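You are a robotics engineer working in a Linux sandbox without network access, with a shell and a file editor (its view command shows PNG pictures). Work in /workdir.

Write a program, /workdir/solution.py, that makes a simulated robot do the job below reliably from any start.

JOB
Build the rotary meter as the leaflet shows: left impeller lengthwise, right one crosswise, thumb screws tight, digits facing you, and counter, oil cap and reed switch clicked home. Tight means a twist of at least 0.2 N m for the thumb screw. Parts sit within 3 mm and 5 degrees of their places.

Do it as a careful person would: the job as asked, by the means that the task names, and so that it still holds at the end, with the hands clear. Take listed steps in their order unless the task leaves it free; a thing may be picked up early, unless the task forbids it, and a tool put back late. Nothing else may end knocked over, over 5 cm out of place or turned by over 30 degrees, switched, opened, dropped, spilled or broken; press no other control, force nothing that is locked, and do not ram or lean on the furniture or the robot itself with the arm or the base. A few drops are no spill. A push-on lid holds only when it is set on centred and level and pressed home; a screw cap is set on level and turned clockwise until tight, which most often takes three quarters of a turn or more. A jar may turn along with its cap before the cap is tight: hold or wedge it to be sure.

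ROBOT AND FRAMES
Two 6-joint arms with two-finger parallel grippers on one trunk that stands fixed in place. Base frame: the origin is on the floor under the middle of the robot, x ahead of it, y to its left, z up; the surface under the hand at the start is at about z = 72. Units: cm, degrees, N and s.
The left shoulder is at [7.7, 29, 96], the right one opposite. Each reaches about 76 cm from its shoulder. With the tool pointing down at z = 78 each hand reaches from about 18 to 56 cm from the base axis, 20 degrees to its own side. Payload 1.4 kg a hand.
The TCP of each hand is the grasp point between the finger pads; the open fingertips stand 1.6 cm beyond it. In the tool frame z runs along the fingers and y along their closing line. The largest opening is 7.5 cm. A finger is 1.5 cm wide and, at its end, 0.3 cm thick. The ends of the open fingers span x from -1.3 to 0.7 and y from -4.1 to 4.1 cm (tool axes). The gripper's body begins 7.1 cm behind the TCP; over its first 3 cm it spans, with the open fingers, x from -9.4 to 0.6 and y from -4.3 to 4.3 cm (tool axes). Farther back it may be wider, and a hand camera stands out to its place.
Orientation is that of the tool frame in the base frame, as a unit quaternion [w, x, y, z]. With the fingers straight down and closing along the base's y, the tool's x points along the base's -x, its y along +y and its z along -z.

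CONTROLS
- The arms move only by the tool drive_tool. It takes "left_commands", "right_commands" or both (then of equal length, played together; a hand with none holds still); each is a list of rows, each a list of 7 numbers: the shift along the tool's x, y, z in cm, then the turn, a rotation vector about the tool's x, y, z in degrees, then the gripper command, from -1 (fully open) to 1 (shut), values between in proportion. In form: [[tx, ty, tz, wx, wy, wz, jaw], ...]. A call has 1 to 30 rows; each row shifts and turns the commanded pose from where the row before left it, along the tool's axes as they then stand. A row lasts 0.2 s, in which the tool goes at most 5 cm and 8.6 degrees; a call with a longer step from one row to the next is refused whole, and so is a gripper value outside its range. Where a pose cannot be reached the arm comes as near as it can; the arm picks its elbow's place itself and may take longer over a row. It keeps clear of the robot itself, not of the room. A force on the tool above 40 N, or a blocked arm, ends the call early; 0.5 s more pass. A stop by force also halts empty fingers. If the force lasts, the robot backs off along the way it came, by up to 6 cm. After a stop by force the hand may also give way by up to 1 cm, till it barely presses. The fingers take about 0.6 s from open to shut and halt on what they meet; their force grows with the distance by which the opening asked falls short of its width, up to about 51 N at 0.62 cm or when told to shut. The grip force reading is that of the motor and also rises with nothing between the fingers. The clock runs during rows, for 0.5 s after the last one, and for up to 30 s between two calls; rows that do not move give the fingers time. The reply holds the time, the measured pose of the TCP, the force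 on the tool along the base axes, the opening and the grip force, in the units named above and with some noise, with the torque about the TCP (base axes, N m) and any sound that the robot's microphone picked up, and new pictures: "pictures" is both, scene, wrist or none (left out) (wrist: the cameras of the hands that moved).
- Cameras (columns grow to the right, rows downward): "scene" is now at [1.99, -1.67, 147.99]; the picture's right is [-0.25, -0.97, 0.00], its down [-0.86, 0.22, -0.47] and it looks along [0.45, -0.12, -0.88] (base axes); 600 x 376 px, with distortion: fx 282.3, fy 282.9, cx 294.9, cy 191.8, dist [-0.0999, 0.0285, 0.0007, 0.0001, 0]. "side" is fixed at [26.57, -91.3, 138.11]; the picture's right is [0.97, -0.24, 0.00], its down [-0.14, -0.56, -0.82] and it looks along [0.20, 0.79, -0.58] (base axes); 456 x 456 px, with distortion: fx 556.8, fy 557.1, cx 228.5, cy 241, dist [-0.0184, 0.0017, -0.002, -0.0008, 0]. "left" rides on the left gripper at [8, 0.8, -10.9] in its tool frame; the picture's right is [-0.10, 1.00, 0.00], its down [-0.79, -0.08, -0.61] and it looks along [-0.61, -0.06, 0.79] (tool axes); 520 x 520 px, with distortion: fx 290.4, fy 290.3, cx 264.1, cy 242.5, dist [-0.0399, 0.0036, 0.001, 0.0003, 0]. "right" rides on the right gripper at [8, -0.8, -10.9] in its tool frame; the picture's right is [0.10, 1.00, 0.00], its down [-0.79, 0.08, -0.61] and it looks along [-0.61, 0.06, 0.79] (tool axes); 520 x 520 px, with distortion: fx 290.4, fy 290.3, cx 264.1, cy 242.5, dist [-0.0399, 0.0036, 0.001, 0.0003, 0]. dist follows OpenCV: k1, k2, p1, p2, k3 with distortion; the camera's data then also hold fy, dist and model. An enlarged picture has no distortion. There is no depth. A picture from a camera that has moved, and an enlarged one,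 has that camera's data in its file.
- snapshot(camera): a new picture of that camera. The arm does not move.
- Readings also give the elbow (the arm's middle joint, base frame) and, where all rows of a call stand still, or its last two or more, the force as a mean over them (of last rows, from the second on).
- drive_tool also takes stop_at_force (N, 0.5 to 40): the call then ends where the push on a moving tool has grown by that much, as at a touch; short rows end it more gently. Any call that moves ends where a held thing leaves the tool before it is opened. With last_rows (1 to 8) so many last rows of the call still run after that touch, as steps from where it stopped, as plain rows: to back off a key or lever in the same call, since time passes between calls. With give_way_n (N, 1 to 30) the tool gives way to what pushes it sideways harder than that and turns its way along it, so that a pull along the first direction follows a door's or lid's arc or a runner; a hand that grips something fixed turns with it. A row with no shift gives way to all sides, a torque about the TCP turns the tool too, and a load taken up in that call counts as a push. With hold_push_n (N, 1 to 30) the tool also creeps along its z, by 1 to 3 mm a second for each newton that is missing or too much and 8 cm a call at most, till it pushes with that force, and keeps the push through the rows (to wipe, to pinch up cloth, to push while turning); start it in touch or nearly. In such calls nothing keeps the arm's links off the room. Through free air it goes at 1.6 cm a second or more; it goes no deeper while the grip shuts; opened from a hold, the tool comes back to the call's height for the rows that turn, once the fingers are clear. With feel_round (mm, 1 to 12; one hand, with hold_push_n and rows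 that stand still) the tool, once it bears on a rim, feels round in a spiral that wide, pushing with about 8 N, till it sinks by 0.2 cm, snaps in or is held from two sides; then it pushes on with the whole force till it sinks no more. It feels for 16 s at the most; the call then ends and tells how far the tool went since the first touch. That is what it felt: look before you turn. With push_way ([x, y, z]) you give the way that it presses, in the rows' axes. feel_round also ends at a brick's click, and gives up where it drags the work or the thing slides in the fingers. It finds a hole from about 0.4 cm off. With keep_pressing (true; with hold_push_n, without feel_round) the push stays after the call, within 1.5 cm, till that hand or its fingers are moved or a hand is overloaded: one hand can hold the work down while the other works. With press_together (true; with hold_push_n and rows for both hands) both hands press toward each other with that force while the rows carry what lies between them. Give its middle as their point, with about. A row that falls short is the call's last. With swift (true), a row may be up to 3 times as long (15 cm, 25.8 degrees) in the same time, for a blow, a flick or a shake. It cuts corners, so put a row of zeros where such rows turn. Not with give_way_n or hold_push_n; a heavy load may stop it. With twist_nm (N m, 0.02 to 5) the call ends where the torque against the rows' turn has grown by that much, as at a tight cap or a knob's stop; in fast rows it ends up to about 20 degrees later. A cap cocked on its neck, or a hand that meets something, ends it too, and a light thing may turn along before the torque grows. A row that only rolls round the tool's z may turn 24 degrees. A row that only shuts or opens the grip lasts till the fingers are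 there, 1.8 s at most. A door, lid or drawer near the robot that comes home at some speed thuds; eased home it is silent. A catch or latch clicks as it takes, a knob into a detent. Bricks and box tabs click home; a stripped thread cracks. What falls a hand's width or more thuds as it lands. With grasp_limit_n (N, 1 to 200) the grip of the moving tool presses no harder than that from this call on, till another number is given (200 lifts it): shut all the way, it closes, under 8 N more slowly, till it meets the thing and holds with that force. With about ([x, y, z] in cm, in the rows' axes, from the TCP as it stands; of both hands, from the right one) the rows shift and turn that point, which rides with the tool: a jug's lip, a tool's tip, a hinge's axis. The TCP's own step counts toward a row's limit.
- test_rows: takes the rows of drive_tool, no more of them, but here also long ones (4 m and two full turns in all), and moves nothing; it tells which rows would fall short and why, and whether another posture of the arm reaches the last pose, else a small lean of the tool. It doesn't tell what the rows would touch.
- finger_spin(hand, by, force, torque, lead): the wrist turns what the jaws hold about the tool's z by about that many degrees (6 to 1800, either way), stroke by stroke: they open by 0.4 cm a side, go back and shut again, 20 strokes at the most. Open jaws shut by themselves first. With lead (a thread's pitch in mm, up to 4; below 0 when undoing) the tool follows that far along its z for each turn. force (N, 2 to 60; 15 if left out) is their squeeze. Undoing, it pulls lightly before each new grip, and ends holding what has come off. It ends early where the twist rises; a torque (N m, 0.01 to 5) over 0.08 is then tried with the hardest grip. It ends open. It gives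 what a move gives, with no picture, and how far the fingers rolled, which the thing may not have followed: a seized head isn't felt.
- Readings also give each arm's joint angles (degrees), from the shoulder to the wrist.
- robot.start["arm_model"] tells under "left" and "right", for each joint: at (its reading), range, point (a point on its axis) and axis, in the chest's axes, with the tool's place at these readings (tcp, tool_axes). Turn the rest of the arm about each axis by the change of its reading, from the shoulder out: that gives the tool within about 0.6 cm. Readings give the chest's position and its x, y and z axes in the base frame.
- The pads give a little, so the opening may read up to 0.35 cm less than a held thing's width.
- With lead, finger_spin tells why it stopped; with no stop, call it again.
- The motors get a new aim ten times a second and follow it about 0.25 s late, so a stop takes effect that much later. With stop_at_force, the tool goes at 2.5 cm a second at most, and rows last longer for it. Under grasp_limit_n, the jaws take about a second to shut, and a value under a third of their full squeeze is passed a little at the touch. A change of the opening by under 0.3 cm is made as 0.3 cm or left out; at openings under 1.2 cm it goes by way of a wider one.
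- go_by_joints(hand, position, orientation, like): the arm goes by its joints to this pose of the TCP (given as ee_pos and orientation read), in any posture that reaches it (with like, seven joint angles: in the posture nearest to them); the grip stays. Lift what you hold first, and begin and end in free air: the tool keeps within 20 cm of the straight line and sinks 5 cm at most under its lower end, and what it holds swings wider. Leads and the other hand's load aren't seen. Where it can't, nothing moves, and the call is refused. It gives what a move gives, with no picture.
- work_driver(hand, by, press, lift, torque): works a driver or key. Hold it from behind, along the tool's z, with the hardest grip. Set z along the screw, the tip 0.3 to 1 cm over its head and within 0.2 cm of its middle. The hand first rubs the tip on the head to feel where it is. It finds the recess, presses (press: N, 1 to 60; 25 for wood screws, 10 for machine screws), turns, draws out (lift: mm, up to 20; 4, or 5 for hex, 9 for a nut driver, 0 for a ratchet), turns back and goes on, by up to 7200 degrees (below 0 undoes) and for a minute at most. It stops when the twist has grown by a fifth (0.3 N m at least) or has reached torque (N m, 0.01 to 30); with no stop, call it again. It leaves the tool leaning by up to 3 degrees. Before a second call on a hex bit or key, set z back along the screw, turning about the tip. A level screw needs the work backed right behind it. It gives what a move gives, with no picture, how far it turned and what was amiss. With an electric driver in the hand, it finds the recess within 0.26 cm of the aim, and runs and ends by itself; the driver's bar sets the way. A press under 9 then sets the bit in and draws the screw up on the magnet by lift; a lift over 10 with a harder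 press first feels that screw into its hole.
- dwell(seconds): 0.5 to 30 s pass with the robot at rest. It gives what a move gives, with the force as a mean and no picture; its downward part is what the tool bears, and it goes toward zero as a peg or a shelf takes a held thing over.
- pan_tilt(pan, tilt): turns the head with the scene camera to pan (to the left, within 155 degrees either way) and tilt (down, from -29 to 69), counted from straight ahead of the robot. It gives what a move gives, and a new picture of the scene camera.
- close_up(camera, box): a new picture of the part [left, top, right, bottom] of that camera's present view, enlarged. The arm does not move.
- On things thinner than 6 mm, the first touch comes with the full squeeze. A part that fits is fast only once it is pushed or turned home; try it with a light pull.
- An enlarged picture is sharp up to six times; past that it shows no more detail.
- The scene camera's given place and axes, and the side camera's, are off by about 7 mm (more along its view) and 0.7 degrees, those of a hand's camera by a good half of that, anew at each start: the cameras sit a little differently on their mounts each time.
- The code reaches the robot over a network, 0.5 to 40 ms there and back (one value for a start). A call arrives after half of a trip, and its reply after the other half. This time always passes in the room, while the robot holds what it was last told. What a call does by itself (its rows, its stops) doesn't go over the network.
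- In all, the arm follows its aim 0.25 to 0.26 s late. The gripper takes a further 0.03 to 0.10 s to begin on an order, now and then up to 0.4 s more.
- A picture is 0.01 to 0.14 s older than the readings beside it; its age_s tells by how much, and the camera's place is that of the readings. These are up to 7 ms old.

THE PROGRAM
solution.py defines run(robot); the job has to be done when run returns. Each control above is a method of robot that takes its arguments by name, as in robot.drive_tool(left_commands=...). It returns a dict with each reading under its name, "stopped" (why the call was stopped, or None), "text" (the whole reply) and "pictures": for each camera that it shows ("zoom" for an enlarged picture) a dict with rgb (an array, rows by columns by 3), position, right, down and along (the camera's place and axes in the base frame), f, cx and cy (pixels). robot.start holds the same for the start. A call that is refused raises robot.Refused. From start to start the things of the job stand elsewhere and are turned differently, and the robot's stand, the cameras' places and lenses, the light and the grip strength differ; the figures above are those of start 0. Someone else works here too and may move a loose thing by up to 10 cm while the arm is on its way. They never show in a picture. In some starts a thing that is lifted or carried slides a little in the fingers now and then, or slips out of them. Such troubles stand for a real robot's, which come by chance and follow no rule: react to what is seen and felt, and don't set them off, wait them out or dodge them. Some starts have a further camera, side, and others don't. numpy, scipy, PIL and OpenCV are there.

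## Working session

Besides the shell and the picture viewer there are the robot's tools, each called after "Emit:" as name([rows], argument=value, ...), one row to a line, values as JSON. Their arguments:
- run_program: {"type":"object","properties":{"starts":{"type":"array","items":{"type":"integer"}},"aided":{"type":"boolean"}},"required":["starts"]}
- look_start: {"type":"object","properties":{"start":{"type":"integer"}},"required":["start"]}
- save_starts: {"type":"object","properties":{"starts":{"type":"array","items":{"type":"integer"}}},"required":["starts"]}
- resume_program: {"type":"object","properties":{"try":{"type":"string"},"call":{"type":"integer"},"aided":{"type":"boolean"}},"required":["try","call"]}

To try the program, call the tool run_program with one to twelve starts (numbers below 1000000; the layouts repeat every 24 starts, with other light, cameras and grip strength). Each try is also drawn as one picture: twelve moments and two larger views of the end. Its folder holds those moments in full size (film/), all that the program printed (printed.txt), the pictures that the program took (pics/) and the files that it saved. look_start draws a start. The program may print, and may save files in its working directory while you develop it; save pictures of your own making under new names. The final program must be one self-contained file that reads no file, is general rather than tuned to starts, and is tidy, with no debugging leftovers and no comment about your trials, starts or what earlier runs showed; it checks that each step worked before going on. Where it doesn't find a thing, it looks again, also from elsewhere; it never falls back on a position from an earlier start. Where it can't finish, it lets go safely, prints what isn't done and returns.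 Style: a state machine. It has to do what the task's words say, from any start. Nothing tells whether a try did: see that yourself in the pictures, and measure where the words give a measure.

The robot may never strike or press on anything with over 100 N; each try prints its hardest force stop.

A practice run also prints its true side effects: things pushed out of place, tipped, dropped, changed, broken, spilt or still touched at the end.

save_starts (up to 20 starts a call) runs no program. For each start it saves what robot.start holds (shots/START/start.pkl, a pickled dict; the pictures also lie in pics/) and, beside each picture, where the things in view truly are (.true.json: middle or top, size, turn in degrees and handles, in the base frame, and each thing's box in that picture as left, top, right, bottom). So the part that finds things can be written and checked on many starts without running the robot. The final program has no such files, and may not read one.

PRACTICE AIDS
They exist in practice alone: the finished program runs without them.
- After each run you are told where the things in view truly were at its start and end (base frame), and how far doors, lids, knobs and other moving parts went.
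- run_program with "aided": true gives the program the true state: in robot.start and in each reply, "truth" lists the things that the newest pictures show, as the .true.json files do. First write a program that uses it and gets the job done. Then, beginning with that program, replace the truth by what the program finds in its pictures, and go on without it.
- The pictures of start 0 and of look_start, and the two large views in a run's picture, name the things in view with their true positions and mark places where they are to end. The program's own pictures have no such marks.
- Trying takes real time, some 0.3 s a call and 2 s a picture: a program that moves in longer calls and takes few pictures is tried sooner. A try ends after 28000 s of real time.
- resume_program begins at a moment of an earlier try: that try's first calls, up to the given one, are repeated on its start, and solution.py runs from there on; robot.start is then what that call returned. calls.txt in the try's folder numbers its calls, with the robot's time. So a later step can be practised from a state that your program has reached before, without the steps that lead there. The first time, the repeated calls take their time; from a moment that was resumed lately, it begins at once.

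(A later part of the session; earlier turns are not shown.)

```bash
cd /workdir && cat devlog.py exp/simple.py exp/hooks.py exp/ck.py exp/fast.py exp/r1.py; ls runs | sed 's/_start/_/' | tr '\n' ' '; df -h . | tail -1
```

```text
import pickle,time
class Log:
    def __init__(s,robot):
        s._r=robot;s.start=robot.start;s.Refused=robot.Refused;s._f=open('log.pkl','wb');s.n=0;s._dump('start',{},robot.start,0)
    def _dump(s,name,kw,r,dt):
        r=dict(r);r['pictures']={k:{a:b for a,b in v.items() if a!='rgb'} for k,v in (r.get('pictures') or {}).items()}
        pickle.dump((s.n,name,kw,r,dt),s._f);s._f.flush()
    def __getattr__(s,name):
        f=getattr(s._r,name)
        def g(**kw):
            t=time.time();s.n+=1;r=f(**kw);s._dump(name,kw,r,time.time()-t);s.last=r;return r
        return g
def load(d):
    f=open(d+'/log.pkl','rb');L=[]
    while True:
        try:L.append(pickle.load(f))
        except EOFError:return L
DOWN=pose(rotation=np.diag([-1.,1,-1]))
def tp(p,yaw=0,pitch=0,side=0): return pose(p)@turn('z',yaw*DEG)@turn('y',-pitch*DEG)@turn('x',side*DEG)@DOWN
def read_tool(r,h):
    q=r[h+'_orientation'];return pose(r[h+'_ee_pos'],Rotation.from_quat([*q[1:],q[0]]).as_matrix())
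class SArm:
    def __init__(s,robot,h):
        s.robot=robot;s.h=h;s.k=Linkage(robot.start,h);s.T=read_tool(robot.start,h);s.q=s.k.joints(s.T);s.jaw=-1
    def play(s,Q,**kw):
        rows=[]
        for q in Q:
            T=s.k.tool(q);d=step_of(inverse(s.T)@T);rows.append([*map(float,d[:3]),*map(float,d[3:]/DEG),s.jaw]);s.T=T;s.q=q
        for i in range(0,len(rows),30): r=s.robot.drive_tool(**{s.h+'_commands':rows[i:i+30]},**(kw if i+30>=len(rows) else {}))
        s.r=r;return r
    def goq(s,q,wait=3,**kw):
        n=1
        while True:
            Q=np.linspace(s.q,q,n+1);T=s.k.tool(Q);D=np.array([step_of(inverse(a)@b) for a,b in zip(T,T[1:])])
            if length(D[:,:3]).max()<4.8 and length(D[:,3:]).max()<8.3*DEG:break
            n+=1
        return s.play(list(Q[1:])+[q]*wait,**kw)
    def go(s,T,**kw):
        q=s.k.joints(T)
        assert s.k.margin(q)>0,q/DEG
        return s.goq(q,**kw)
def px(p,P):
    d=np.array(P)-p['position']
    return p['cx']+p['f']*d@p['right']/(d@p['along']),p['cy']+p['f']*d@p['down']/(d@p['along'])
def campose(p): return pose(p['position'],Rotation.from_matrix(np.array([p['right'],p['down'],p['along']]).T).as_matrix())
def body_from_truth(tr):
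    P=[t for t in tr if t['name']=='dowel pin'];y=P[0]['yaw']*DEG;R=turn('z',y)
    t=min(P,key=lambda t:np.array(t['centre'])@R[:3,0])
    return pose([*t['centre'][:2],72])@R@shift(26.5,5.0)
import pickle,time,traceback
OUT=open('out.txt','w',buffering=1);FITS=open('fits.pkl','wb')
np.set_printoptions(precision=2,suppress=True,linewidth=220)
class G_: robot=None;scene=None;B=None;truth={}
def say(*a): print(re.sub(' +',' ',' '.join(map(str,a))).replace('[ ','['),file=OUT)
U_=np.array([1,1,1,DEG,DEG,DEG])
def wrapm(cls,name):
    def deco(f):
        old=getattr(cls,name);setattr(cls,name,lambda self,*a,**k:f(old,self,*a,**k))
    return deco
@wrapm(Scene,'__init__')
def _(old,s,robot): G_.scene=s;old(s,robot)
@wrapm(Scene,'_fit')
def _(old,s,cam,pic,t,prior):
    f=old(s,cam,pic,t,prior);G_.fits.append(f);return f
@wrapm(Scene,'match')
def _(old,s,cam,pic,t,slack=None):
    G_.fits=[];P=t.pose;C=cam.pose;view=inverse(C)
    scr=[(o.kind.name,view@o.pose,o.parent.width if o.kind.name=='fingers' else 0) for o in s.things(t,s.leaflet,s.neighbours)+[a.fingers for a in s.arms if a.fingers is not t] if length(o.middle-t.middle)<20]
    ok=old(s,cam,pic,t,slack);F=G_.fits;f=F[-1] if F[-1].match>s.LEAST_MATCH and F[-1].merit>F[0].merit+.06 else F[0]
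    say('\t#%d %s %s m%.2f n%d s%.1f'%(G_.robot.n,cam.name[0],t.kind.name.split()[-1],f.match,f.count,f.surprise),gap_between(P,C@f.frame)/U_,'WIDE(%.2f)'%F[0].match if f is not F[0] else '','' if ok else 'REJ')
    pickle.dump(dict(n=G_.robot.n,cam=cam.name,name=t.kind.name,exp=f.expected,frame=f.frame,prior=np.linalg.inv(f.stiffness),match=f.match,scr=scr,w=t.parent.width if isinstance(t.parent,Arm) else None),FITS);FITS.flush()
    return ok
def truth_of(t):
    s=G_.scene;c=[x for x in G_.robot.last.get('truth',[]) if x['name']==t.kind.name]
    mine=apply(inverse(s.meter.pose),t.middle)
    if not c or G_.B is None: return 'belief %s'%mine
    x=min(c,key=lambda x:length(apply(inverse(G_.B),x['centre'])-mine))
    return 'TRUE %s foot %.1f yaw %d tilt %d belief %s yaw %.0f tilt %.0f'%(apply(inverse(G_.B),x['centre']).round(1),x['foot_top_z'][0]-72,wrap(x['yaw']-yaw_of(G_.B)/DEG,360),x['tilt'],mine,yaw_of(inverse(s.meter.pose)@t.pose)/DEG,tilt_of(t.pose)/DEG)
@wrapm(Scene,'_take_in')
def _(old,s,cam,kind,find):
    m=s.missing(kind);old(s,cam,kind,find)
    if m and m[0].found: say('FOUND',kind.name,'%.1f'%find.score,truth_of(m[0]))
@wrapm(Scene,'survey')
def _(old,s):
    old(s);say('MISSING',[p.kind.name for p in s.parts if not p.found],'leaflet',s.leaflet.found)
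    pickle.dump((s.meter.pose,[(t.kind.name,inverse(s.meter.pose)@t.pose) for t in s.things()]),open('lay%d.pkl'%G_.robot.n,'wb'))
def begin(robot):
    G_.robot=robot=Log(robot);robot.last=robot.start
    try: G_.B=body_from_truth(robot.start['truth'])
    except Exception: pass
    return robot
def stamp(a=None):
    r=G_.robot.last;return '#%d t%.0f'%(G_.robot.n,G_.t)
G_.t=0
@wrapm(Arm,'note')
def _(old,a,reply):
    old(a,reply);G_.t=reply['t'];extra=[l for l in reply['text'].split('\n') if not l.startswith(('left_','right_','left joints','right joints','t:','chest','head p'))]
    if extra: say('\tTEXT',stamp(),extra)
@wrapm(Arm,'press')
def _(old,a,force,point,shake=0.):
    p=apply(a.pose,point);old(a,force,point,shake);say('\tpress',force,shake,stamp(),apply(a.pose,point)-p,'F',a.reading('ft_force'))
@wrapm(Descent,'trim')
def _(old,d,level,tol,tries):
    e=d._miss(d.dipped(level),level);n=G_.robot.n;r=old(d,level,tol,tries)
    say('\ttrim %.1f'%level,'x%d'%(G_.robot.n-n),e[:2],d._miss(d.dipped(level),level)/U_,'h%.2f'%d.height);return r
@wrapm(Descent,'square')
def _(old,d,h,level,deg):
    n=G_.robot.n;old(d,h,level,deg)
    if G_.robot.n>n: say('\tsquare x%d'%(G_.robot.n-n),d._miss(d.plumb(level))[3:]/DEG)
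@wrapm(Handling,'__init__')
def _(old,t,scene,p):
    old(t,scene,p);k=p.arm.linkage
    say('PLAN',p.part.kind.name,'->',p.place.name,p.arm.side,'c%.1f w%.2f'%(p.cost,p.width),'pinch',apply(p.grasp,PINCH),'rel%.0f'%(np.arctan2(-p.grasp[2,0],-p.grasp[2,2])/DEG),(k.joints(p.part.pose@p.grasp)/DEG).round(),(k.joints(t.seat@p.grasp)/DEG).round())
@wrapm(Job,'_set_back')
def _(old,j,reason,state,w=1): say('SETBACK',stamp(),reason);return old(j,reason,state,w)
@wrapm(Tightening,'_turn')
def _(old,t,h):
    r=old(t,h);say('\tstroke',stamp(),'%.0f h%.2f'%(t.sweep/DEG,h),r,t.arm.width,t.arm.reading('grasp_force'),t.arm.reading('ft_force'),truth_of(t.part).split('bel')[0]);return r
def hook_state(name):
    @wrapm(Job,name)
    def _(old,j):
        c=time.process_time();say(name.upper(),stamp());r=old(j);t=j.work
        if name in('lift',): say('\tin hand',step_of(t.part.frame@t.plan.grasp)/U_,'w',t.arm.width,truth_of(t.part))
        if name in('insert','press','check'): say('\t=',t.place.name,gap_between(t.seat,t.part.pose)/U_,truth_of(t.part))
        if time.process_time()-c>8: say('\tcpu %.0f'%(time.process_time()-c))
        return r
for st_ in State:
    if st_ is not State.DONE: hook_state(st_.name.lower())
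print_=print
def print(*a,**k):
    if k: print_(*a,**k)
    elif not str(a[0]).startswith('Setback'): say('PRINT',*a)
def run(robot):
    robot=begin(robot)
    try: Job(robot).run();say('END',stamp(),'cpu %.0f'%time.process_time())
    except Exception: say(traceback.format_exc())
import os
def _ids(robot):
    d={'robot':robot}
    for k,v in globals().items():
        if isinstance(v,(Kind,Rest)) or (isinstance(v,type) and v.__module__==Kind.__module__): d[k]=v
        if isinstance(v,Kind): d[k+'.shape']=v.shape
    for p in LEAFLET_STEPS: d['step '+p.name]=p
    return d
def ck_save(job,state,path):
    back={id(v):k for k,v in _ids(job.robot).items()}
    class P(pickle.Pickler):
        def persistent_id(s,o): return back.get(id(o)) or ('fingers' if isinstance(o,Shape) else None)
    with open(path,'wb') as f: P(f).dump((job,state,G_.B))
def ck_load(robot,path):
    d=_ids(robot);d['fingers']=fingers_shape(4.)
    class U(pickle.Unpickler):
        def persistent_load(s,k): return d[k]
    job,state,G_.B=U(open(path,'rb')).load();G_.scene=job.scene
    for a in job.scene.arms: a.fingers.shape=fingers_shape(a.width);a.reply={k:v for k,v in a.reply.items() if k!='pictures'}
    return job,state
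def ck_state(name):
    @wrapm(Job,name)
    def _(old,j):
        os.makedirs('ck',exist_ok=True);ck_save(j,name,'ck/%d_%s.pkl'%(G_.robot.n,name));return old(j)
for st_ in ('choose','insert','tighten','grasp'): ck_state(st_)
Job.MOST_SETBACKS=4.5
@wrapm(Job,'__init__')
def _(old,j,robot):
    old(j,robot);keep=int(robot.start['left_ee_pos'][0]*100+.5)%4==0
    j.steps=[p for p in j.steps if not p.thread or (keep and 'right' in p.name)]
def run(robot):
    robot=begin(robot)
    try:
        j,st=ck_load(robot,'/workdir/rep/017_0/ck/415_insert.pkl');s=j.scene
        rng=np.random.default_rng(0)
        for i in range(90):
            a=s.arms[i%2];k=a.linkage
            y=rng.uniform(-45,22)*k.mirror;z=rng.choice([73,75,78,82,88,96]);p=np.array([40,y,z]);az=np.arctan2(y-k.base[1],28-k.base[0])/DEG
            T=pose(p)@turn('z',az*DEG)@turn('y',-rng.uniform(-10,30)*DEG)@turn('z',(rng.uniform(-50,50)-.7*az)*DEG)@DOWN
            P=[k.tool(a.aim),*k.tool(np.linspace(a.aim,k.joints(shift(z=98-z)@T),4)[1:])]+[shift(-1.*n)@T for n in range(27)]
            rows=[[*map(float,step_of(inverse(u)@v)/U_),a.jaw] for u,v in zip(P,P[1:])]
            try: r=robot.test_rows(**{a.side+'_commands':rows});pickle.dump((a.side,P[1:],r['text']),open('tests.pkl','ab'))
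            except robot.Refused as e: say('REF',e)
        t=j.transfer;t.part.loosen(doubt(.5,3));j.MOST_SETBACKS=2
        j.run(State[st.upper()]);say('END',stamp())
    except Exception: say(traceback.format_exc())
007_0 008_0 008_12 008_5 009_0 009_1 009_10 009_11 009_2 009_3 009_4 009_5 009_6 009_7 009_8 009_9 010_0 011_0 012_0 012_1 013_0 013_21 014_0 015_12 016_13 016_14 016_15 016_16 016_17 016_18 016_19 016_20 016_21 016_22 016_23 017_0 017_21 017_5 017_7 018_0 019_2 019_5 019_7 019_9 020_2 021_2 022_24 022_29 022_31 022_33 023_25 023_26 023_27 023_30 023_32 023_34 023_36 023_38 024_30 /dev/vda        252G  3.9G   78G   5% /
```

```bash
cd /workdir
python3 build.py devlog.py exp/simple.py exp/hooks.py exp/ck.py exp/fast.py && (nohup ./py sv.py 023_36 023_32 015_12 016_19 023_25 023_26 023_27 023_30 023_34 023_38 022_24 022_29 022_31 022_33 016_13 016_15 016_16 016_17 016_18 016_20 016_21 016_22 016_23 > /tmp/sv.txt 2>&1 &)
```

```text
(no output)
```

Emit:
run_program(starts=[49,51,52,56,58,60,42,43], aided=true)

```text
start 49: the program ran to its end; ended at 339 s after 173 calls; force stops 0; side effects: none; picture: runs/025_start49/film.png
truly, at the start (base frame, cm): impeller middle [70.3, 3.5, 73.1], turned 110.0 degrees; dowel pin middle [46.5, 6.0, 74.2], turned -90.0 degrees; ball bearing middle [35.5, -20.8, 72.6], turned 26.0 degrees; timing gear middle [37.6, -14.4, 72.7], turned 39.0 degrees; impeller middle [63.4, -15.0, 73.1], turned 16.0 degrees; dowel pin middle [46.5, 0.5, 74.2], turned -90.0 degrees; ball bearing middle [34.1, -26.0, 72.6], turned 32.0 degrees; timing gear middle [61.1, -25.7, 72.7], turned -54.0 degrees; head plate middle [49.6, -43.2, 72.7], turned 78.0 degrees; magnet coupling middle [39.7, 0.8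, 72.6], turned 57.0 degrees; gear cover middle [43.5, -25.9, 74.5], turned 99.0 degrees; thumb screw middle [53.1, 4.8, 76.6], turned -90.0 degrees; thumb screw middle [52.6, -9.8, 72.8], turned -70.0 degrees; oil cap middle [32.1, -31.6, 72.9], turned -141.0 degrees; counter middle [39.4, -44.4, 73.8], turned 164.0 degrees; reed switch middle [41.3, -7.6, 74.0], turned 81.0 degrees
truly, at the end (base frame, cm): impeller middle [33.9, -4.8, 73.1], turned -180.0 degrees; dowel pin middle [46.5, 6.0, 74.2], turned -90.0 degrees; ball bearing middle [35.5, -20.8, 72.6], turned 26.0 degrees; timing gear middle [37.6, -14.4, 72.7], turned 39.0 degrees; impeller middle [51.5, -18.9, 77.7], turned 90.0 degrees; dowel pin middle [46.5, 0.5, 74.2], turned -90.0 degrees; ball bearing middle [34.1, -26.0, 72.6], turned 32.0 degrees; timing gear middle [61.1, -25.7, 72.7], turned -54.0 degrees; head plate middle [49.6, -43.2, 72.7], turned 78.0 degrees; magnet coupling middle [39.7, 0.8, 72.6], turned 57.0 degrees; gear cover middle [43.5, -25.9, 74.5], turned 99.0 degrees; thumb screw middle [53.1, 4.8, 76.6], turned -90.0 degrees; thumb screw middle [52.6, -9.8, 72.8], turned -70.0 degrees; oil cap middle [32.1, -31.6, 72.9], turned -141.0 degrees; counter middle [39.4, -44.4, 73.8], turned 164.0 degrees; reed switch middle [41.3, -7.6, 74.0], turned 81.0 degrees

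start 51: the program ran to its end; ended at 1168 s after 745 calls; force stops 0; side effects: none; picture: runs/025_start51/film.png
truly, at the start (base frame, cm): impeller middle [65.5, 10.0, 77.6], turned -65.0 degrees; dowel pin middle [51.5, 11.0, 74.2], turned -90.0 degrees; ball bearing middle [41.7, -2.4, 72.6], turned -57.0 degrees; timing gear middle [38.2, 10.6, 72.7], turned 27.0 degrees; impeller middle [63.9, -9.4, 73.1], turned -180.0 degrees; dowel pin middle [51.5, 5.5, 74.2], turned -90.0 degrees; ball bearing middle [37.9, -7.3, 72.6], turned 30.0 degrees; timing gear middle [41.6, -12.7, 72.7], turned -14.0 degrees; head plate middle [64.7, -38.4, 72.7], turned -50.0 degrees; magnet coupling middle [37.7, -27.8, 72.6], turned 167.0 degrees; gear cover middle [47.3, -27.0, 74.5], turned 71.0 degrees; thumb screw middle [58.1, 9.8, 76.6], turned -90.0 degrees; thumb screw middle [58.1, 0.8, 76.6], turned -90.0 degrees; oil cap middle [36.8, -23.4, 72.9], turned -10.0 degrees; counter middle [49.5, -42.1, 73.8], turned -127.0 degrees; reed switch middle [47.0, -6.0, 74.0], turned 90.0 degrees
truly, at the end (base frame, cm): impeller middle [56.5, -13.9, 77.7], turned -90.0 degrees; dowel pin middle [58.3, -20.1, 78.5], turned -126.0 degrees; ball bearing middle [56.5, -13.9, 79.2], turned -93.0 degrees; timing gear middle [56.5, -17.1, 80.4], turned -29.0 degrees; impeller middle [56.5, -17.1, 77.7], turned 0.0 degrees; dowel pin middle [58.3, -10.9, 78.5], turned -146.0 degrees; ball bearing middle [56.5, -17.1, 79.2], turned -21.0 degrees; timing gear middle [56.5, -13.9, 80.4], turned 67.0 degrees; head plate middle [56.5, -15.6, 78.6], turned -90.0 degrees; magnet coupling middle [56.5, -13.9, 81.7], turned -127.0 degrees; gear cover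 middle [56.4, -15.6, 81.7], turned -90.0 degrees; thumb screw middle [56.1, -20.8, 81.7], turned -82.0 degrees; thumb screw middle [56.1, -10.2, 81.7], turned -115.0 degrees; oil cap middle [57.7, -18.1, 84.2], turned -12.0 degrees; counter middle [56.4, -14.0, 85.1], turned -90.0 degrees; reed switch middle [57.0, -14.0, 87.7], turned 124.0 degrees

start 52: the program ran to its end; ended at 965 s after 592 calls; force stops 0; side effects: none; picture: runs/025_start52/film.png
truly, at the start (base frame, cm): impeller middle [60.5, 5.0, 77.6], turned -65.0 degrees; dowel pin middle [46.5, 6.0, 74.2], turned -90.0 degrees; ball bearing middle [32.6, -11.8, 72.6], turned 92.0 degrees; timing gear middle [41.2, -23.9, 72.7], turned 60.0 degrees; impeller middle [61.8, -12.2, 76.7], turned 76.0 degrees; dowel pin middle [46.5, 0.5, 74.2], turned -90.0 degrees; ball bearing middle [35.2, -19.8, 72.6], turned -167.0 degrees; timing gear middle [50.9, -32.6, 72.7], turned 127.0 degrees; head plate middle [62.3, -28.1, 72.7], turned -108.0 degrees; magnet coupling middle [40.2, -13.2, 72.6], turned 121.0 degrees; gear cover middle [56.1, -44.6, 74.4], turned -81.0 degrees; thumb screw middle [53.1, 4.8, 76.6], turned -90.0 degrees; thumb screw middle [52.6, -9.3, 72.8], turned 95.0 degrees; oil cap middle [39.0, -35.6, 72.9], turned -68.0 degrees; counter middle [44.8, -39.1, 73.8], turned 172.0 degrees; reed switch middle [44.3, -13.3, 74.0], turned -175.0 degrees
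truly, at the end (base frame, cm): impeller middle [51.5, -22.1, 77.7], turned -1.0 degrees; dowel pin middle [53.3, -25.1, 78.5], turned -101.0 degrees; ball bearing middle [51.5, -18.9, 79.2], turned 41.0 degrees; timing gear middle [51.5, -18.9, 80.4], turned 15.0 degrees; impeller middle [51.5, -18.9, 77.7], turned 90.0 degrees; dowel pin middle [53.3, -15.9, 78.5], turned -102.0 degrees; ball bearing middle [51.5, -22.1, 79.2], turned 112.0 degrees; timing gear middle [51.5, -22.1, 80.4], turned 102.0 degrees; head plate middle [51.4, -20.5, 78.6], turned -90.0 degrees; magnet coupling middle [51.5, -18.9, 81.7], turned 42.0 degrees; gear cover middle [51.4, -20.6, 81.7], turned -90.0 degrees; thumb screw middle [51.1, -15.2, 81.7], turned -113.0 degrees; thumb screw middle [51.1, -25.8, 81.7], turned 112.0 degrees; oil cap middle [52.7, -23.1, 84.2], turned -39.0 degrees; counter middle [51.4, -19.0, 85.1], turned -90.0 degrees; reed switch middle [52.0, -19.0, 87.7], turned -140.0 degrees

start 56: the program ran to its end; ended at 1184 s after 725 calls; force stops 0; side effects: none; picture: runs/025_start56/film.png
truly, at the start (base frame, cm): impeller middle [60.5, 10.0, 77.6], turned -65.0 degrees; dowel pin middle [46.5, 11.0, 74.2], turned -90.0 degrees; ball bearing middle [41.1, -6.0, 72.6], turned -93.0 degrees; timing gear middle [58.4, -28.3, 72.7], turned 142.0 degrees; impeller middle [64.6, -7.8, 76.7], turned -41.0 degrees; dowel pin middle [46.5, 5.5, 74.2], turned -90.0 degrees; ball bearing middle [33.7, 5.0, 72.6], turned 116.0 degrees; timing gear middle [40.7, -10.9, 72.7], turned -161.0 degrees; head plate middle [61.0, -40.8, 72.7], turned -124.0 degrees; magnet coupling middle [36.1, -17.3, 72.6], turned 58.0 degrees; gear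 cover middle [45.3, -39.3, 74.4], turned 66.0 degrees; thumb screw middle [53.1, 9.8, 76.6], turned -90.0 degrees; thumb screw middle [54.9, -2.9, 73.8], turned 35.0 degrees; oil cap middle [44.5, -27.4, 72.9], turned 174.0 degrees; counter middle [34.7, -32.2, 73.8], turned 162.0 degrees; reed switch middle [49.2, -6.5, 72.8], turned 11.0 degrees
truly, at the end (base frame, cm): impeller middle [51.5, -17.1, 77.7], turned 0.0 degrees; dowel pin middle [53.3, -20.1, 78.5], turned -102.0 degrees; ball bearing middle [51.4, -14.0, 79.2], turned -147.0 degrees; timing gear middle [51.5, -17.1, 80.4], turned -156.0 degrees; impeller middle [51.5, -13.9, 77.7], turned -89.0 degrees; dowel pin middle [53.3, -10.9, 78.5], turned -147.0 degrees; ball bearing middle [51.5, -17.1, 79.2], turned 67.0 degrees; timing gear middle [51.4, -14.0, 80.4], turned -99.0 degrees; head plate middle [51.5, -15.5, 78.6], turned -90.0 degrees; magnet coupling middle [51.5, -14.0, 81.7], turned -34.0 degrees; gear cover middle [51.4, -15.6, 81.7], turned -90.0 degrees; thumb screw middle [51.1, -10.2, 81.7], turned -130.0 degrees; thumb screw middle [51.1, -20.8, 81.7], turned 144.0 degrees; oil cap middle [52.8, -18.1, 84.2], turned -169.0 degrees; counter middle [49.4, -7.3, 74.4], turned 91.0 degrees; reed switch middle [50.1, -4.0, 74.2], turned -15.0 degrees

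start 58: the program ran to its end; ended at 1073 s after 628 calls; force stops 0; side effects: none; picture: runs/025_start58/film.png
truly, at the start (base frame, cm): impeller middle [64.9, 10.4, 73.1], turned 72.0 degrees; dowel pin middle [41.5, 16.0, 74.2], turned -90.0 degrees; ball bearing middle [31.3, -9.7, 72.6], turned -11.0 degrees; timing gear middle [37.3, -10.3, 72.7], turned 104.0 degrees; impeller middle [56.7, -2.9, 73.1], turned 75.0 degrees; dowel pin middle [41.5, 10.5, 74.2], turned -90.0 degrees; ball bearing middle [27.9, 14.8, 72.6], turned -100.0 degrees; timing gear middle [59.0, -17.6, 72.7], turned -4.0 degrees; head plate middle [49.7, -29.5, 72.7], turned -97.0 degrees; magnet coupling middle [30.3, -1.8, 72.6], turned -141.0 degrees; gear cover middle [37.3, -18.9, 74.5], turned -171.0 degrees; thumb screw middle [48.1, 14.8, 76.6], turned -90.0 degrees; thumb screw middle [48.1, 5.8, 76.6], turned -90.0 degrees; oil cap middle [30.1, -27.3, 72.9], turned -72.0 degrees; counter middle [31.3, -35.5, 73.8], turned 59.0 degrees; reed switch middle [60.6, -1.3, 72.7], turned 103.0 degrees
truly, at the end (base frame, cm): impeller middle [46.5, -12.1, 77.7], turned -179.0 degrees; dowel pin middle [48.3, -15.1, 78.5], turned -101.0 degrees; ball bearing middle [46.5, -8.9, 79.2], turned -53.0 degrees; timing gear middle [46.5, -8.9, 80.4], turned 70.0 degrees; impeller middle [46.5, -8.9, 77.7], turned 88.0 degrees; dowel pin middle [48.3, -5.9, 78.5], turned -113.0 degrees; ball bearing middle [46.5, -12.1, 79.2], turned 157.0 degrees; timing gear middle [46.5, -12.1, 80.4], turned 58.0 degrees; head plate middle [46.5, -10.5, 78.6], turned -90.0 degrees; magnet coupling middle [46.5, -8.9, 81.7], turned 93.0 degrees; gear cover middle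 [46.5, -10.5, 81.7], turned -90.0 degrees; thumb screw middle [46.1, -5.2, 81.7], turned -65.0 degrees; thumb screw middle [46.1, -15.8, 81.7], turned -76.0 degrees; oil cap middle [47.8, -13.0, 84.2], turned -65.0 degrees; counter middle [46.5, -8.9, 85.1], turned -90.0 degrees; reed switch middle [60.6, -1.3, 72.7], turned 103.0 degrees

start 60: the program ran to its end; ended at 1354 s after 696 calls; force stops 0; side effects: none; picture: runs/025_start60/film.png
truly, at the start (base frame, cm): impeller middle [51.6, 33.9, 75.0], turned -174.0 degrees; dowel pin middle [41.5, 26.0, 74.2], turned -90.0 degrees; ball bearing middle [31.9, 11.1, 72.6], turned -71.0 degrees; timing gear middle [33.4, 23.8, 72.7], turned 55.0 degrees; impeller middle [56.7, 1.4, 76.7], turned 62.0 degrees; dowel pin middle [41.5, 20.5, 74.2], turned -90.0 degrees; ball bearing middle [33.6, -2.0, 72.6], turned -154.0 degrees; timing gear middle [55.2, -10.8, 72.7], turned 111.0 degrees; head plate middle [54.3, -26.5, 72.7], turned -102.0 degrees; magnet coupling middle [38.6, -10.7, 72.6], turned 20.0 degrees; gear cover middle [43.8, -28.5, 74.4], turned 73.0 degrees; thumb screw middle [46.9, 29.1, 73.8], turned 166.0 degrees; thumb screw middle [43.2, 10.7, 72.8], turned 96.0 degrees; oil cap middle [28.3, -1.6, 72.9], turned 147.0 degrees; counter middle [31.4, -17.1, 73.8], turned -83.0 degrees; reed switch middle [37.0, 2.5, 74.0], turned 39.0 degrees
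truly, at the end (base frame, cm): impeller middle [46.5, -2.1, 77.7], turned -1.0 degrees; dowel pin middle [48.3, -5.1, 78.5], turned -169.0 degrees; ball bearing middle [46.5, 1.1, 79.1], turned -142.0 degrees; timing gear middle [46.5, 1.1, 80.4], turned 64.0 degrees; impeller middle [46.5, 1.1, 77.7], turned 90.0 degrees; dowel pin middle [48.3, 4.1, 78.5], turned 138.0 degrees; ball bearing middle [46.4, -2.1, 79.1], turned 26.0 degrees; timing gear middle [46.4, -2.1, 80.4], turned 121.0 degrees; head plate middle [46.4, -0.6, 78.6], turned -90.0 degrees; magnet coupling middle [46.5, 1.1, 81.7], turned 26.0 degrees; gear cover middle [46.4, -0.6, 81.7], turned -90.0 degrees; thumb screw middle [46.1, 4.8, 81.7], turned -16.0 degrees; thumb screw middle [46.1, -5.8, 81.1], turned 68.0 degrees; oil cap middle [47.7, -3.1, 84.2], turned 149.0 degrees; counter middle [46.5, 1.0, 85.1], turned -90.0 degrees; reed switch middle [47.1, 1.0, 87.7], turned 90.0 degrees

start 42: the program ran to its end; ended at 419 s after 224 calls; force stops 4, the hardest at 40 N; side effects: none; picture: runs/025_start42/film.png
truly, at the start (base frame, cm): impeller middle [55.0, 15.9, 76.7], turned -96.0 degrees; dowel pin middle [41.5, 11.0, 74.2], turned -90.0 degrees; ball bearing middle [58.3, -8.5, 72.6], turned -80.0 degrees; timing gear middle [34.3, -1.6, 72.7], turned 150.0 degrees; impeller middle [55.5, 1.0, 77.6], turned -125.0 degrees; dowel pin middle [41.5, 5.5, 74.2], turned -90.0 degrees; ball bearing middle [40.1, -16.6, 72.6], turned 155.0 degrees; timing gear middle [50.2, -26.3, 72.7], turned -138.0 degrees; head plate middle [60.3, -43.1, 72.7], turned -83.0 degrees; magnet coupling middle [30.6, 8.7, 72.6], turned 120.0 degrees; gear cover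 middle [34.4, -23.4, 74.5], turned -7.0 degrees; thumb screw middle [48.1, 9.8, 76.6], turned -90.0 degrees; thumb screw middle [48.1, 0.8, 76.6], turned -90.0 degrees; oil cap middle [36.8, -36.5, 72.9], turned -92.0 degrees; counter middle [31.5, -45.0, 73.8], turned -16.0 degrees; reed switch middle [45.2, -5.8, 74.0], turned 7.0 degrees
truly, at the end (base frame, cm): impeller middle [46.5, -17.1, 77.7], turned 180.0 degrees; dowel pin middle [48.3, -20.1, 78.5], turned -91.0 degrees; ball bearing middle [58.3, -8.5, 72.6], turned -80.0 degrees; timing gear middle [34.3, -1.6, 72.7], turned 150.0 degrees; impeller middle [46.5, -13.9, 77.7], turned -91.0 degrees; dowel pin middle [48.3, -10.9, 78.5], turned -91.0 degrees; ball bearing middle [40.1, -16.6, 72.6], turned 155.0 degrees; timing gear middle [50.2, -26.3, 72.7], turned -138.0 degrees; head plate middle [60.9, -43.4, 72.7], turned -85.0 degrees; magnet coupling middle [30.6, 8.7, 72.6], turned 120.0 degrees; gear cover middle [34.4, -23.4, 74.5], turned -7.0 degrees; thumb screw middle [48.1, 9.8, 76.6], turned -90.0 degrees; thumb screw middle [48.1, 0.8, 76.6], turned -90.0 degrees; oil cap middle [36.8, -36.5, 72.9], turned -92.0 degrees; counter middle [31.5, -45.0, 73.8], turned -16.0 degrees; reed switch middle [45.2, -5.8, 74.0], turned 7.0 degrees

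start 43: the program ran to its end; ended at 1198 s after 641 calls; force stops 0; side effects: none; picture: runs/025_start43/film.png
truly, at the start (base frame, cm): impeller middle [60.5, 7.7, 76.7], turned 20.0 degrees; dowel pin middle [41.5, 11.0, 74.2], turned -90.0 degrees; ball bearing middle [25.2, -11.1, 72.6], turned -19.0 degrees; timing gear middle [35.4, -10.1, 72.7], turned -142.0 degrees; impeller middle [54.5, -5.9, 76.7], turned -47.0 degrees; dowel pin middle [41.5, 5.5, 74.2], turned -90.0 degrees; ball bearing middle [28.4, -22.8, 72.6], turned -23.0 degrees; timing gear middle [54.4, -26.3, 72.7], turned 76.0 degrees; head plate middle [51.5, -38.7, 72.7], turned -102.0 degrees; magnet coupling middle [53.4, -13.6, 72.6], turned 118.0 degrees; gear cover middle [38.5, -38.5, 74.4], turned -81.0 degrees; thumb screw middle [48.1, 9.8, 76.6], turned -90.0 degrees; thumb screw middle [48.1, 0.8, 76.6], turned -90.0 degrees; oil cap middle [36.5, -20.7, 72.9], turned -76.0 degrees; counter middle [29.1, -29.0, 73.8], turned -70.0 degrees; reed switch middle [44.1, -3.7, 74.0], turned 87.0 degrees
truly, at the end (base frame, cm): impeller middle [46.5, -17.1, 77.7], turned 0.0 degrees; dowel pin middle [48.3, -20.1, 78.5], turned -101.0 degrees; ball bearing middle [46.4, -17.1, 79.1], turned -31.0 degrees; timing gear middle [46.4, -13.9, 80.4], turned -127.0 degrees; impeller middle [46.5, -13.9, 77.7], turned -90.0 degrees; dowel pin middle [48.3, -10.9, 78.5], turned -126.0 degrees; ball bearing middle [46.5, -13.9, 79.1], turned 23.0 degrees; timing gear middle [46.4, -17.1, 80.4], turned 87.0 degrees; head plate middle [46.5, -15.5, 78.6], turned -90.0 degrees; magnet coupling middle [46.4, -13.9, 81.7], turned 75.0 degrees; gear cover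 middle [46.6, -15.4, 81.7], turned -90.0 degrees; thumb screw middle [46.1, -20.8, 81.1], turned -113.0 degrees; thumb screw middle [46.1, -10.2, 81.7], turned -79.0 degrees; oil cap middle [47.9, -18.0, 84.2], turned -72.0 degrees; counter middle [46.6, -13.8, 85.1], turned -90.0 degrees; reed switch middle [47.2, -13.8, 87.7], turned 33.0 degrees
```

```bash
cd /workdir; cat sb.sh; sh sb.sh 025; cat /tmp/sv.txt
```

```text
for d in runs/$1_start*; do echo == ${d#*start}; grep -E "SETBACK|END|MISSING \['|leaflet False|Error|TEXT" $d/out.txt | grep -v "heard: snap'\]$" | sed 's/SETBACK //; s/; the commanded pose is now the measured one//' | cut -c1-170; done
== 42
#198 t333 the head plate lies a little differently
#201 t338 the head plate lies a little differently
	TEXT #203 t354 ['stops so far: 1, the hardest at 40 N', 'stopped in row 5 (right hand): the force on the tool passed its limit at 40 N (the readings are from after the s
#203 t354 the right arm was stopped: stopped in row 5 (right hand): the force on the tool passed its limit at 40 N (the readings are from after the stop)
	TEXT #204 t356 ['stops so far: 1, the hardest at 40 N']
	TEXT #205 t356 ['stops so far: 1, the hardest at 40 N']
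	TEXT #206 t358 ['stops so far: 1, the hardest at 40 N']
	TEXT #207 t373 ['stops so far: 1, the hardest at 40 N']
	TEXT #208 t374 ['stops so far: 2, the hardest at 40 N', 'stopped in row 6 (right hand): the force on the tool passed its limit at 40 N (the readings are from after the s
#208 t374 the right arm was stopped: stopped in row 6 (right hand): the force on the tool passed its limit at 40 N (the readings are from after the stop)
	TEXT #209 t376 ['stops so far: 2, the hardest at 40 N']
	TEXT #210 t377 ['stops so far: 2, the hardest at 40 N']
	TEXT #211 t378 ['stops so far: 2, the hardest at 40 N']
	TEXT #212 t393 ['stops so far: 2, the hardest at 40 N']
	TEXT #213 t400 ['stops so far: 2, the hardest at 40 N']
#214 t400 the head plate lies a little differently
	TEXT #215 t401 ['stops so far: 2, the hardest at 40 N']
	TEXT #216 t404 ['stops so far: 3, the hardest at 40 N', 'stopped in row 14 (right hand): the force on the tool passed its limit at 40 N (the readings are from after the 
#216 t404 the right arm was stopped: stopped in row 14 (right hand): the force on the tool passed its limit at 40 N (the readings are from after the stop)
	TEXT #217 t406 ['stops so far: 3, the hardest at 40 N']
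	TEXT #218 t407 ['stops so far: 3, the hardest at 40 N']
	TEXT #219 t408 ['stops so far: 3, the hardest at 40 N']
	TEXT #220 t409 ['stops so far: 3, the hardest at 40 N']
	TEXT #221 t411 ['stops so far: 4, the hardest at 40 N', 'stopped in row 7 (right hand): the force on the tool passed its limit at 40 N (the readings are from after the s
#221 t411 the right arm was stopped: stopped in row 7 (right hand): the force on the tool passed its limit at 40 N (the readings are from after the stop)
	TEXT #222 t413 ['stops so far: 4, the hardest at 40 N']
	TEXT #223 t414 ['stops so far: 4, the hardest at 40 N']
	TEXT #224 t419 ['stops so far: 5, the hardest at 40 N', 'stopped in row 21 (right hand): the arm was blocked']
END #224 t419 cpu 150
== 43
MISSING ['magnet coupling'] leaflet True
#221 t344 the left ball bearing does not sit right
MISSING ['magnet coupling'] leaflet True
#342 t557 the magnet coupling is no longer where it was
#347 t568 the magnet coupling is not where it was seen
#357 t600 the magnet coupling is not where it was seen
#367 t632 the magnet coupling is not where it was seen
	TEXT #556 t1073 ['stopped in row 6 (right hand): the torque grew by the amount asked']
	TEXT #560 t1080 ['stopped in row 6 (right hand): the torque grew by the amount asked']
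END #641 t1198 cpu 224
== 49
#91 t194 the fingers missed the impeller
#96 t205 the impeller lies a little differently
#110 t227 the fingers missed the impeller
#124 t249 the fingers do not get down to the impeller
#141 t276 the fingers missed the impeller
#170 t328 the impeller has to be taken anew
END #173 t339 cpu 156
== 51
#94 t193 the impeller has to be taken anew
#211 t366 the head plate has to be taken anew
#275 t453 the left ball bearing does not sit right
#321 t517 the right ball bearing does not sit right
#365 t587 the timing gear is not where it was seen
#445 t730 the gear cover has to be taken anew
#502 t806 the hand's camera does not see the meter
#643 t1011 the counter has to be taken anew
END #745 t1168 cpu 202
== 52
#168 t293 the head plate had to be turned round first
#461 t772 the thumb screw has to be taken anew
END #592 t965 cpu 302
== 56
#183 t307 the head plate had to be turned round first
#469 t751 the thumb screw has to be taken anew
	TEXT #609 t994 ['stops so far: 1', 'stopped in row 7 (right hand): the arm was blocked']
#609 t994 the right arm was stopped: stopped in row 7 (right hand): the arm was blocked
	TEXT #610 t995 ['stops so far: 1']
	TEXT #611 t998 ['stops so far: 1']
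	TEXT #613 t1000 ['stops so far: 1']
	TEXT #616 t1003 ['stops so far: 1']
	TEXT #619 t1004 ['stops so far: 1']
	TEXT #622 t1007 ['stops so far: 1']
	TEXT #623 t1012 ['stops so far: 1']
	TEXT #624 t1014 ['stops so far: 1']
	TEXT #625 t1016 ['stops so far: 1']
	TEXT #628 t1018 ['stops so far: 1']
	TEXT #629 t1019 ['stops so far: 1']
	TEXT #630 t1020 ['stops so far: 1']
	TEXT #631 t1022 ['stops so far: 1']
	TEXT #632 t1023 ['stops so far: 1']
	TEXT #635 t1026 ['stops so far: 1']
	TEXT #636 t1028 ['stops so far: 2', 'stopped in row 7 (right hand): the arm was blocked']
#636 t1028 the right arm was stopped: stopped in row 7 (right hand): the arm was blocked
	TEXT #637 t1029 ['stops so far: 2']
	TEXT #638 t1035 ['stops so far: 2']
	TEXT #639 t1037 ['stops so far: 2']
	TEXT #640 t1040 ['stops so far: 2']
	TEXT #641 t1041 ['stops so far: 2']
	TEXT #642 t1043 ['stops so far: 2']
	TEXT #643 t1046 ['stops so far: 2']
	TEXT #644 t1049 ['stops so far: 2']
	TEXT #646 t1052 ['stops so far: 2']
	TEXT #648 t1055 ['stops so far: 2']
	TEXT #650 t1056 ['stops so far: 2']
	TEXT #651 t1058 ['stops so far: 2']
	TEXT #653 t1060 ['stops so far: 2']
	TEXT #654 t1061 ['stops so far: 2']
	TEXT #655 t1063 ['stops so far: 2']
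	TEXT #656 t1064 ['stops so far: 2']
	TEXT #657 t1067 ['stops so far: 2']
	TEXT #659 t1073 ['stops so far: 2']
	TEXT #662 t1076 ['stops so far: 2']
	TEXT #665 t1078 ['stops so far: 2']
	TEXT #666 t1083 ['stops so far: 2']
	TEXT #667 t1086 ['stops so far: 2']
	TEXT #668 t1088 ['stops so far: 2']
	TEXT #671 t1090 ['stops so far: 2']
	TEXT #674 t1091 ['stops so far: 2']
	TEXT #677 t1094 ['stops so far: 2']
	TEXT #678 t1099 ['stops so far: 2']
	TEXT #679 t1102 ['stops so far: 2']
	TEXT #680 t1103 ['stops so far: 2']
	TEXT #683 t1105 ['stops so far: 2']
	TEXT #686 t1108 ['stops so far: 2']
	TEXT #687 t1113 ['stops so far: 2']
	TEXT #688 t1115 ['stops so far: 2']
	TEXT #689 t1117 ['stops so far: 2']
	TEXT #692 t1119 ['stops so far: 2']
	TEXT #693 t1120 ['stops so far: 2']
	TEXT #696 t1123 ['stops so far: 2']
	TEXT #697 t1128 ['stops so far: 2']
	TEXT #698 t1130 ['stops so far: 2']
	TEXT #699 t1133 ['stops so far: 2']
	TEXT #702 t1134 ['stops so far: 2']
	TEXT #703 t1136 ['stops so far: 2']
	TEXT #706 t1138 ['stops so far: 2']
	TEXT #707 t1144 ['stops so far: 2']
	TEXT #708 t1146 ['stops so far: 2']
	TEXT #709 t1148 ['heard: snap', 'stops so far: 3', 'stopped in row 8 (right hand): the arm was blocked']
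#709 t1148 the right arm was stopped: stopped in row 8 (right hand): the arm was blocked
	TEXT #710 t1149 ['stops so far: 3']
	TEXT #711 t1152 ['stops so far: 3']
	TEXT #713 t1154 ['heard: pop', 'stops so far: 3']
#715 t1154 the reed switch is not in the fingers as it was
	TEXT #716 t1161 ['heard: pop', 'stops so far: 3']
	TEXT #717 t1164 ['stops so far: 3']
	TEXT #718 t1166 ['stops so far: 3']
	TEXT #719 t1170 ['stops so far: 3']
	TEXT #720 t1171 ['stops so far: 3']
	TEXT #721 t1174 ['stops so far: 3']
#722 t1174 the reed switch is not where it was seen
	TEXT #723 t1176 ['stops so far: 3']
	TEXT #724 t1182 ['stops so far: 3']
	TEXT #725 t1184 ['stops so far: 3']
END #725 t1184 cpu 284
== 58
#54 t152 the impeller has to be taken anew
#152 t333 the impeller has to be taken anew
#292 t542 the ball bearing is not where it was seen
#346 t620 the right ball bearing does not sit right
#615 t1038 no hand gets at the reed switch
#627 t1063 no hand gets at the reed switch
END #628 t1073 cpu 244
== 60
#181 t322 the head plate has to be taken anew
#257 t426 the left ball bearing does not sit right
#495 t866 the thumb screw has to be taken anew
	TEXT #575 t1161 ['stopped in row 8 (right hand): the torque grew by the amount asked']
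	TEXT #579 t1168 ['stopped in row 6 (right hand): the torque grew by the amount asked']
END #696 t1354 cpu 265
023_36 52s off thumb screw 5.9 [-11.  -4.   2.] e1.0 t15 y0; FALSE thumb screw 4.7 [-29.  -1.   4.] e2.6 t10 y0; MISSED thumb screw [-29.6   0.4   1.8] t99
023_32 67s 
015_12 77s 
```

```bash
cd /workdir && ps aux | grep sv.py | head -3; cat > sb.sh <<'EOF'
for d in runs/$1_start*; do echo == ${d#*start}; grep -E "SETBACK|END|PRINT|MISSING \['|leaflet False|Error|TEXT" $d/out.txt | grep -vE "\['(heard: snap|stops so far[^']*|stopped in row[^']*)'(, 'stop[^']*')*\]$" | sed -E 's/SETBACK //; s/; the commanded pose is now the measured one//; s/ \(the readings are from after the stop\)//;s/stopped in row ([0-9]+) \([a-z ]*\)/r\1/' | cut -c1-130; done
EOF
grep -n -A45 "PLAN head plate" runs/025_start42/out.txt | grep -v "stops so far" | cut -c1-220 | head -70; cat mv.py
```

```text
agent     9492  0.0  0.0   4320  2680 ?        S    08:44   0:00 grep sv.py
178:PLAN head plate -> head plate right c3.9 w5.90 pinch [0. 0. 1.15] rel-5 [-9. 74. 43. 61. -5. -105.] [26. 47. 82. 53. -4. -62.]
179-APPROACH #195 t327
180-	#198 r plate m0.83 n360 s4.1 [1.17 -1.24 0.06 -0.47 -0.09 -1.96] 
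181-SETBACK #198 t333 the head plate lies a little differently
182-CHOOSE #198 t333
183:PLAN head plate -> head plate right c6.9 w5.90 pinch [0. 0. 1.15] rel-10 [-9. 80. 33. 65. -10. -103.] [28. 49. 78. 57. -9. -60.]
184-APPROACH #198 t333
185-	#201 r plate m0.82 n319 s1.5 [0.79 -0.4 -0.02 -0.1 0.35 -0.22] WIDE(0.36) 
186-SETBACK #201 t338 the head plate lies a little differently
187-CHOOSE #201 t338
188:PLAN head plate -> mat right c3.2 w0.00 pinch [-5. 4.55 1.25] rel30 [-9. 69. 54. 27. -5. 9.] [-15. 56. 81. 19. 19. -36.]
189-	cpu 14
190-APPROACH #201 t338
192-SETBACK #203 t354 the right arm was stopped: stopped in row 5 (right hand): the force on the tool passed its limit at 40 N (the readings are from after the stop); the commanded pose is now the measured one
193-RECOVER #203 t354
197-CHOOSE #206 t358
198:PLAN head plate -> mat right c3.2 w0.00 pinch [-5. 4.55 1.25] rel30 [-11. 69. 54. 27. 6. -10.] [-16. 60. 71. 33. 26. -58.]
199-	cpu 14
200-APPROACH #206 t358
203-SETBACK #208 t374 the right arm was stopped: stopped in row 6 (right hand): the force on the tool passed its limit at 40 N (the readings are from after the stop); the commanded pose is now the measured one
204-RECOVER #208 t374
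208-CHOOSE #211 t378
209:PLAN head plate -> mat right c3.3 w0.00 pinch [-5. 4.55 1.25] rel25 [-10. 72. 48. 34. -9. 40.] [-15. 58. 77. 22. 13. -5.]
210-	cpu 14
211-APPROACH #211 t378
214-	#214 r plate m0.77 n423 s2.0 [-1.12 0.05 0.01 -0.17 -0.94 0.29] WIDE(0.18) 
215-SETBACK #214 t400 the head plate lies a little differently
216-CHOOSE #214 t400
217:PLAN head plate -> head plate right c5.2 w5.90 pinch [0. 0. 1.15] rel-10 [-9. 77. 39. 61. -10. -103.] [28. 49. 78. 57. -9. -60.]
218-APPROACH #214 t400
221-SETBACK #216 t404 the right arm was stopped: stopped in row 14 (right hand): the force on the tool passed its limit at 40 N (the readings are from after the stop); the commanded pose is now the measured one
222-RECOVER #216 t404
226-CHOOSE #219 t408
227:PLAN head plate -> head plate right c6.7 w5.90 pinch [0. 0. 1.15] rel-10 [-9. 77. 39. 61. -10. -103.] [28. 49. 78. 57. -9. -60.]
228-APPROACH #219 t408
231-SETBACK #221 t411 the right arm was stopped: stopped in row 7 (right hand): the force on the tool passed its limit at 40 N (the readings are from after the stop); the commanded pose is now the measured one
232-GIVE_UP #221 t411
234-FINISH #222 t413
237-PRINT Not done: head plate, left ball bearing, right ball bearing, left timing gear, right timing gear, magnet coupling, gear cover, left thumb screw, right thumb screw, counter, oil cap, reed switch
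238-END #224 t419 cpu 150
from dev import *
a=sys.argv;d=glob.glob('runs/'+a[1].replace('_','_start'))[0];h=a[2]
for m in moves(d,h):
    if int(a[3])<=m['n']<=int(a[4]):
        ex=[l for l in m['r']['text'].split('\n') if not l.startswith(('left_','right_','left joints','right joints','t:','chest','head p'))]
        print(re.sub(' +',' ',' '.join(map(str,(m['n'],len(m['A']),'t%.1f'%m['r']['t'],'aim',m['A'][-1].round(1),'lag',(m['A'][-1]-m['q']).round(1),'pre',(m['A'][max(-2,-len(m['A']))]-m['q']).round(1),m['r'][h+'_ee_pos'],'F',m['r'][h+'_ft_force'],ex or '')))))
```

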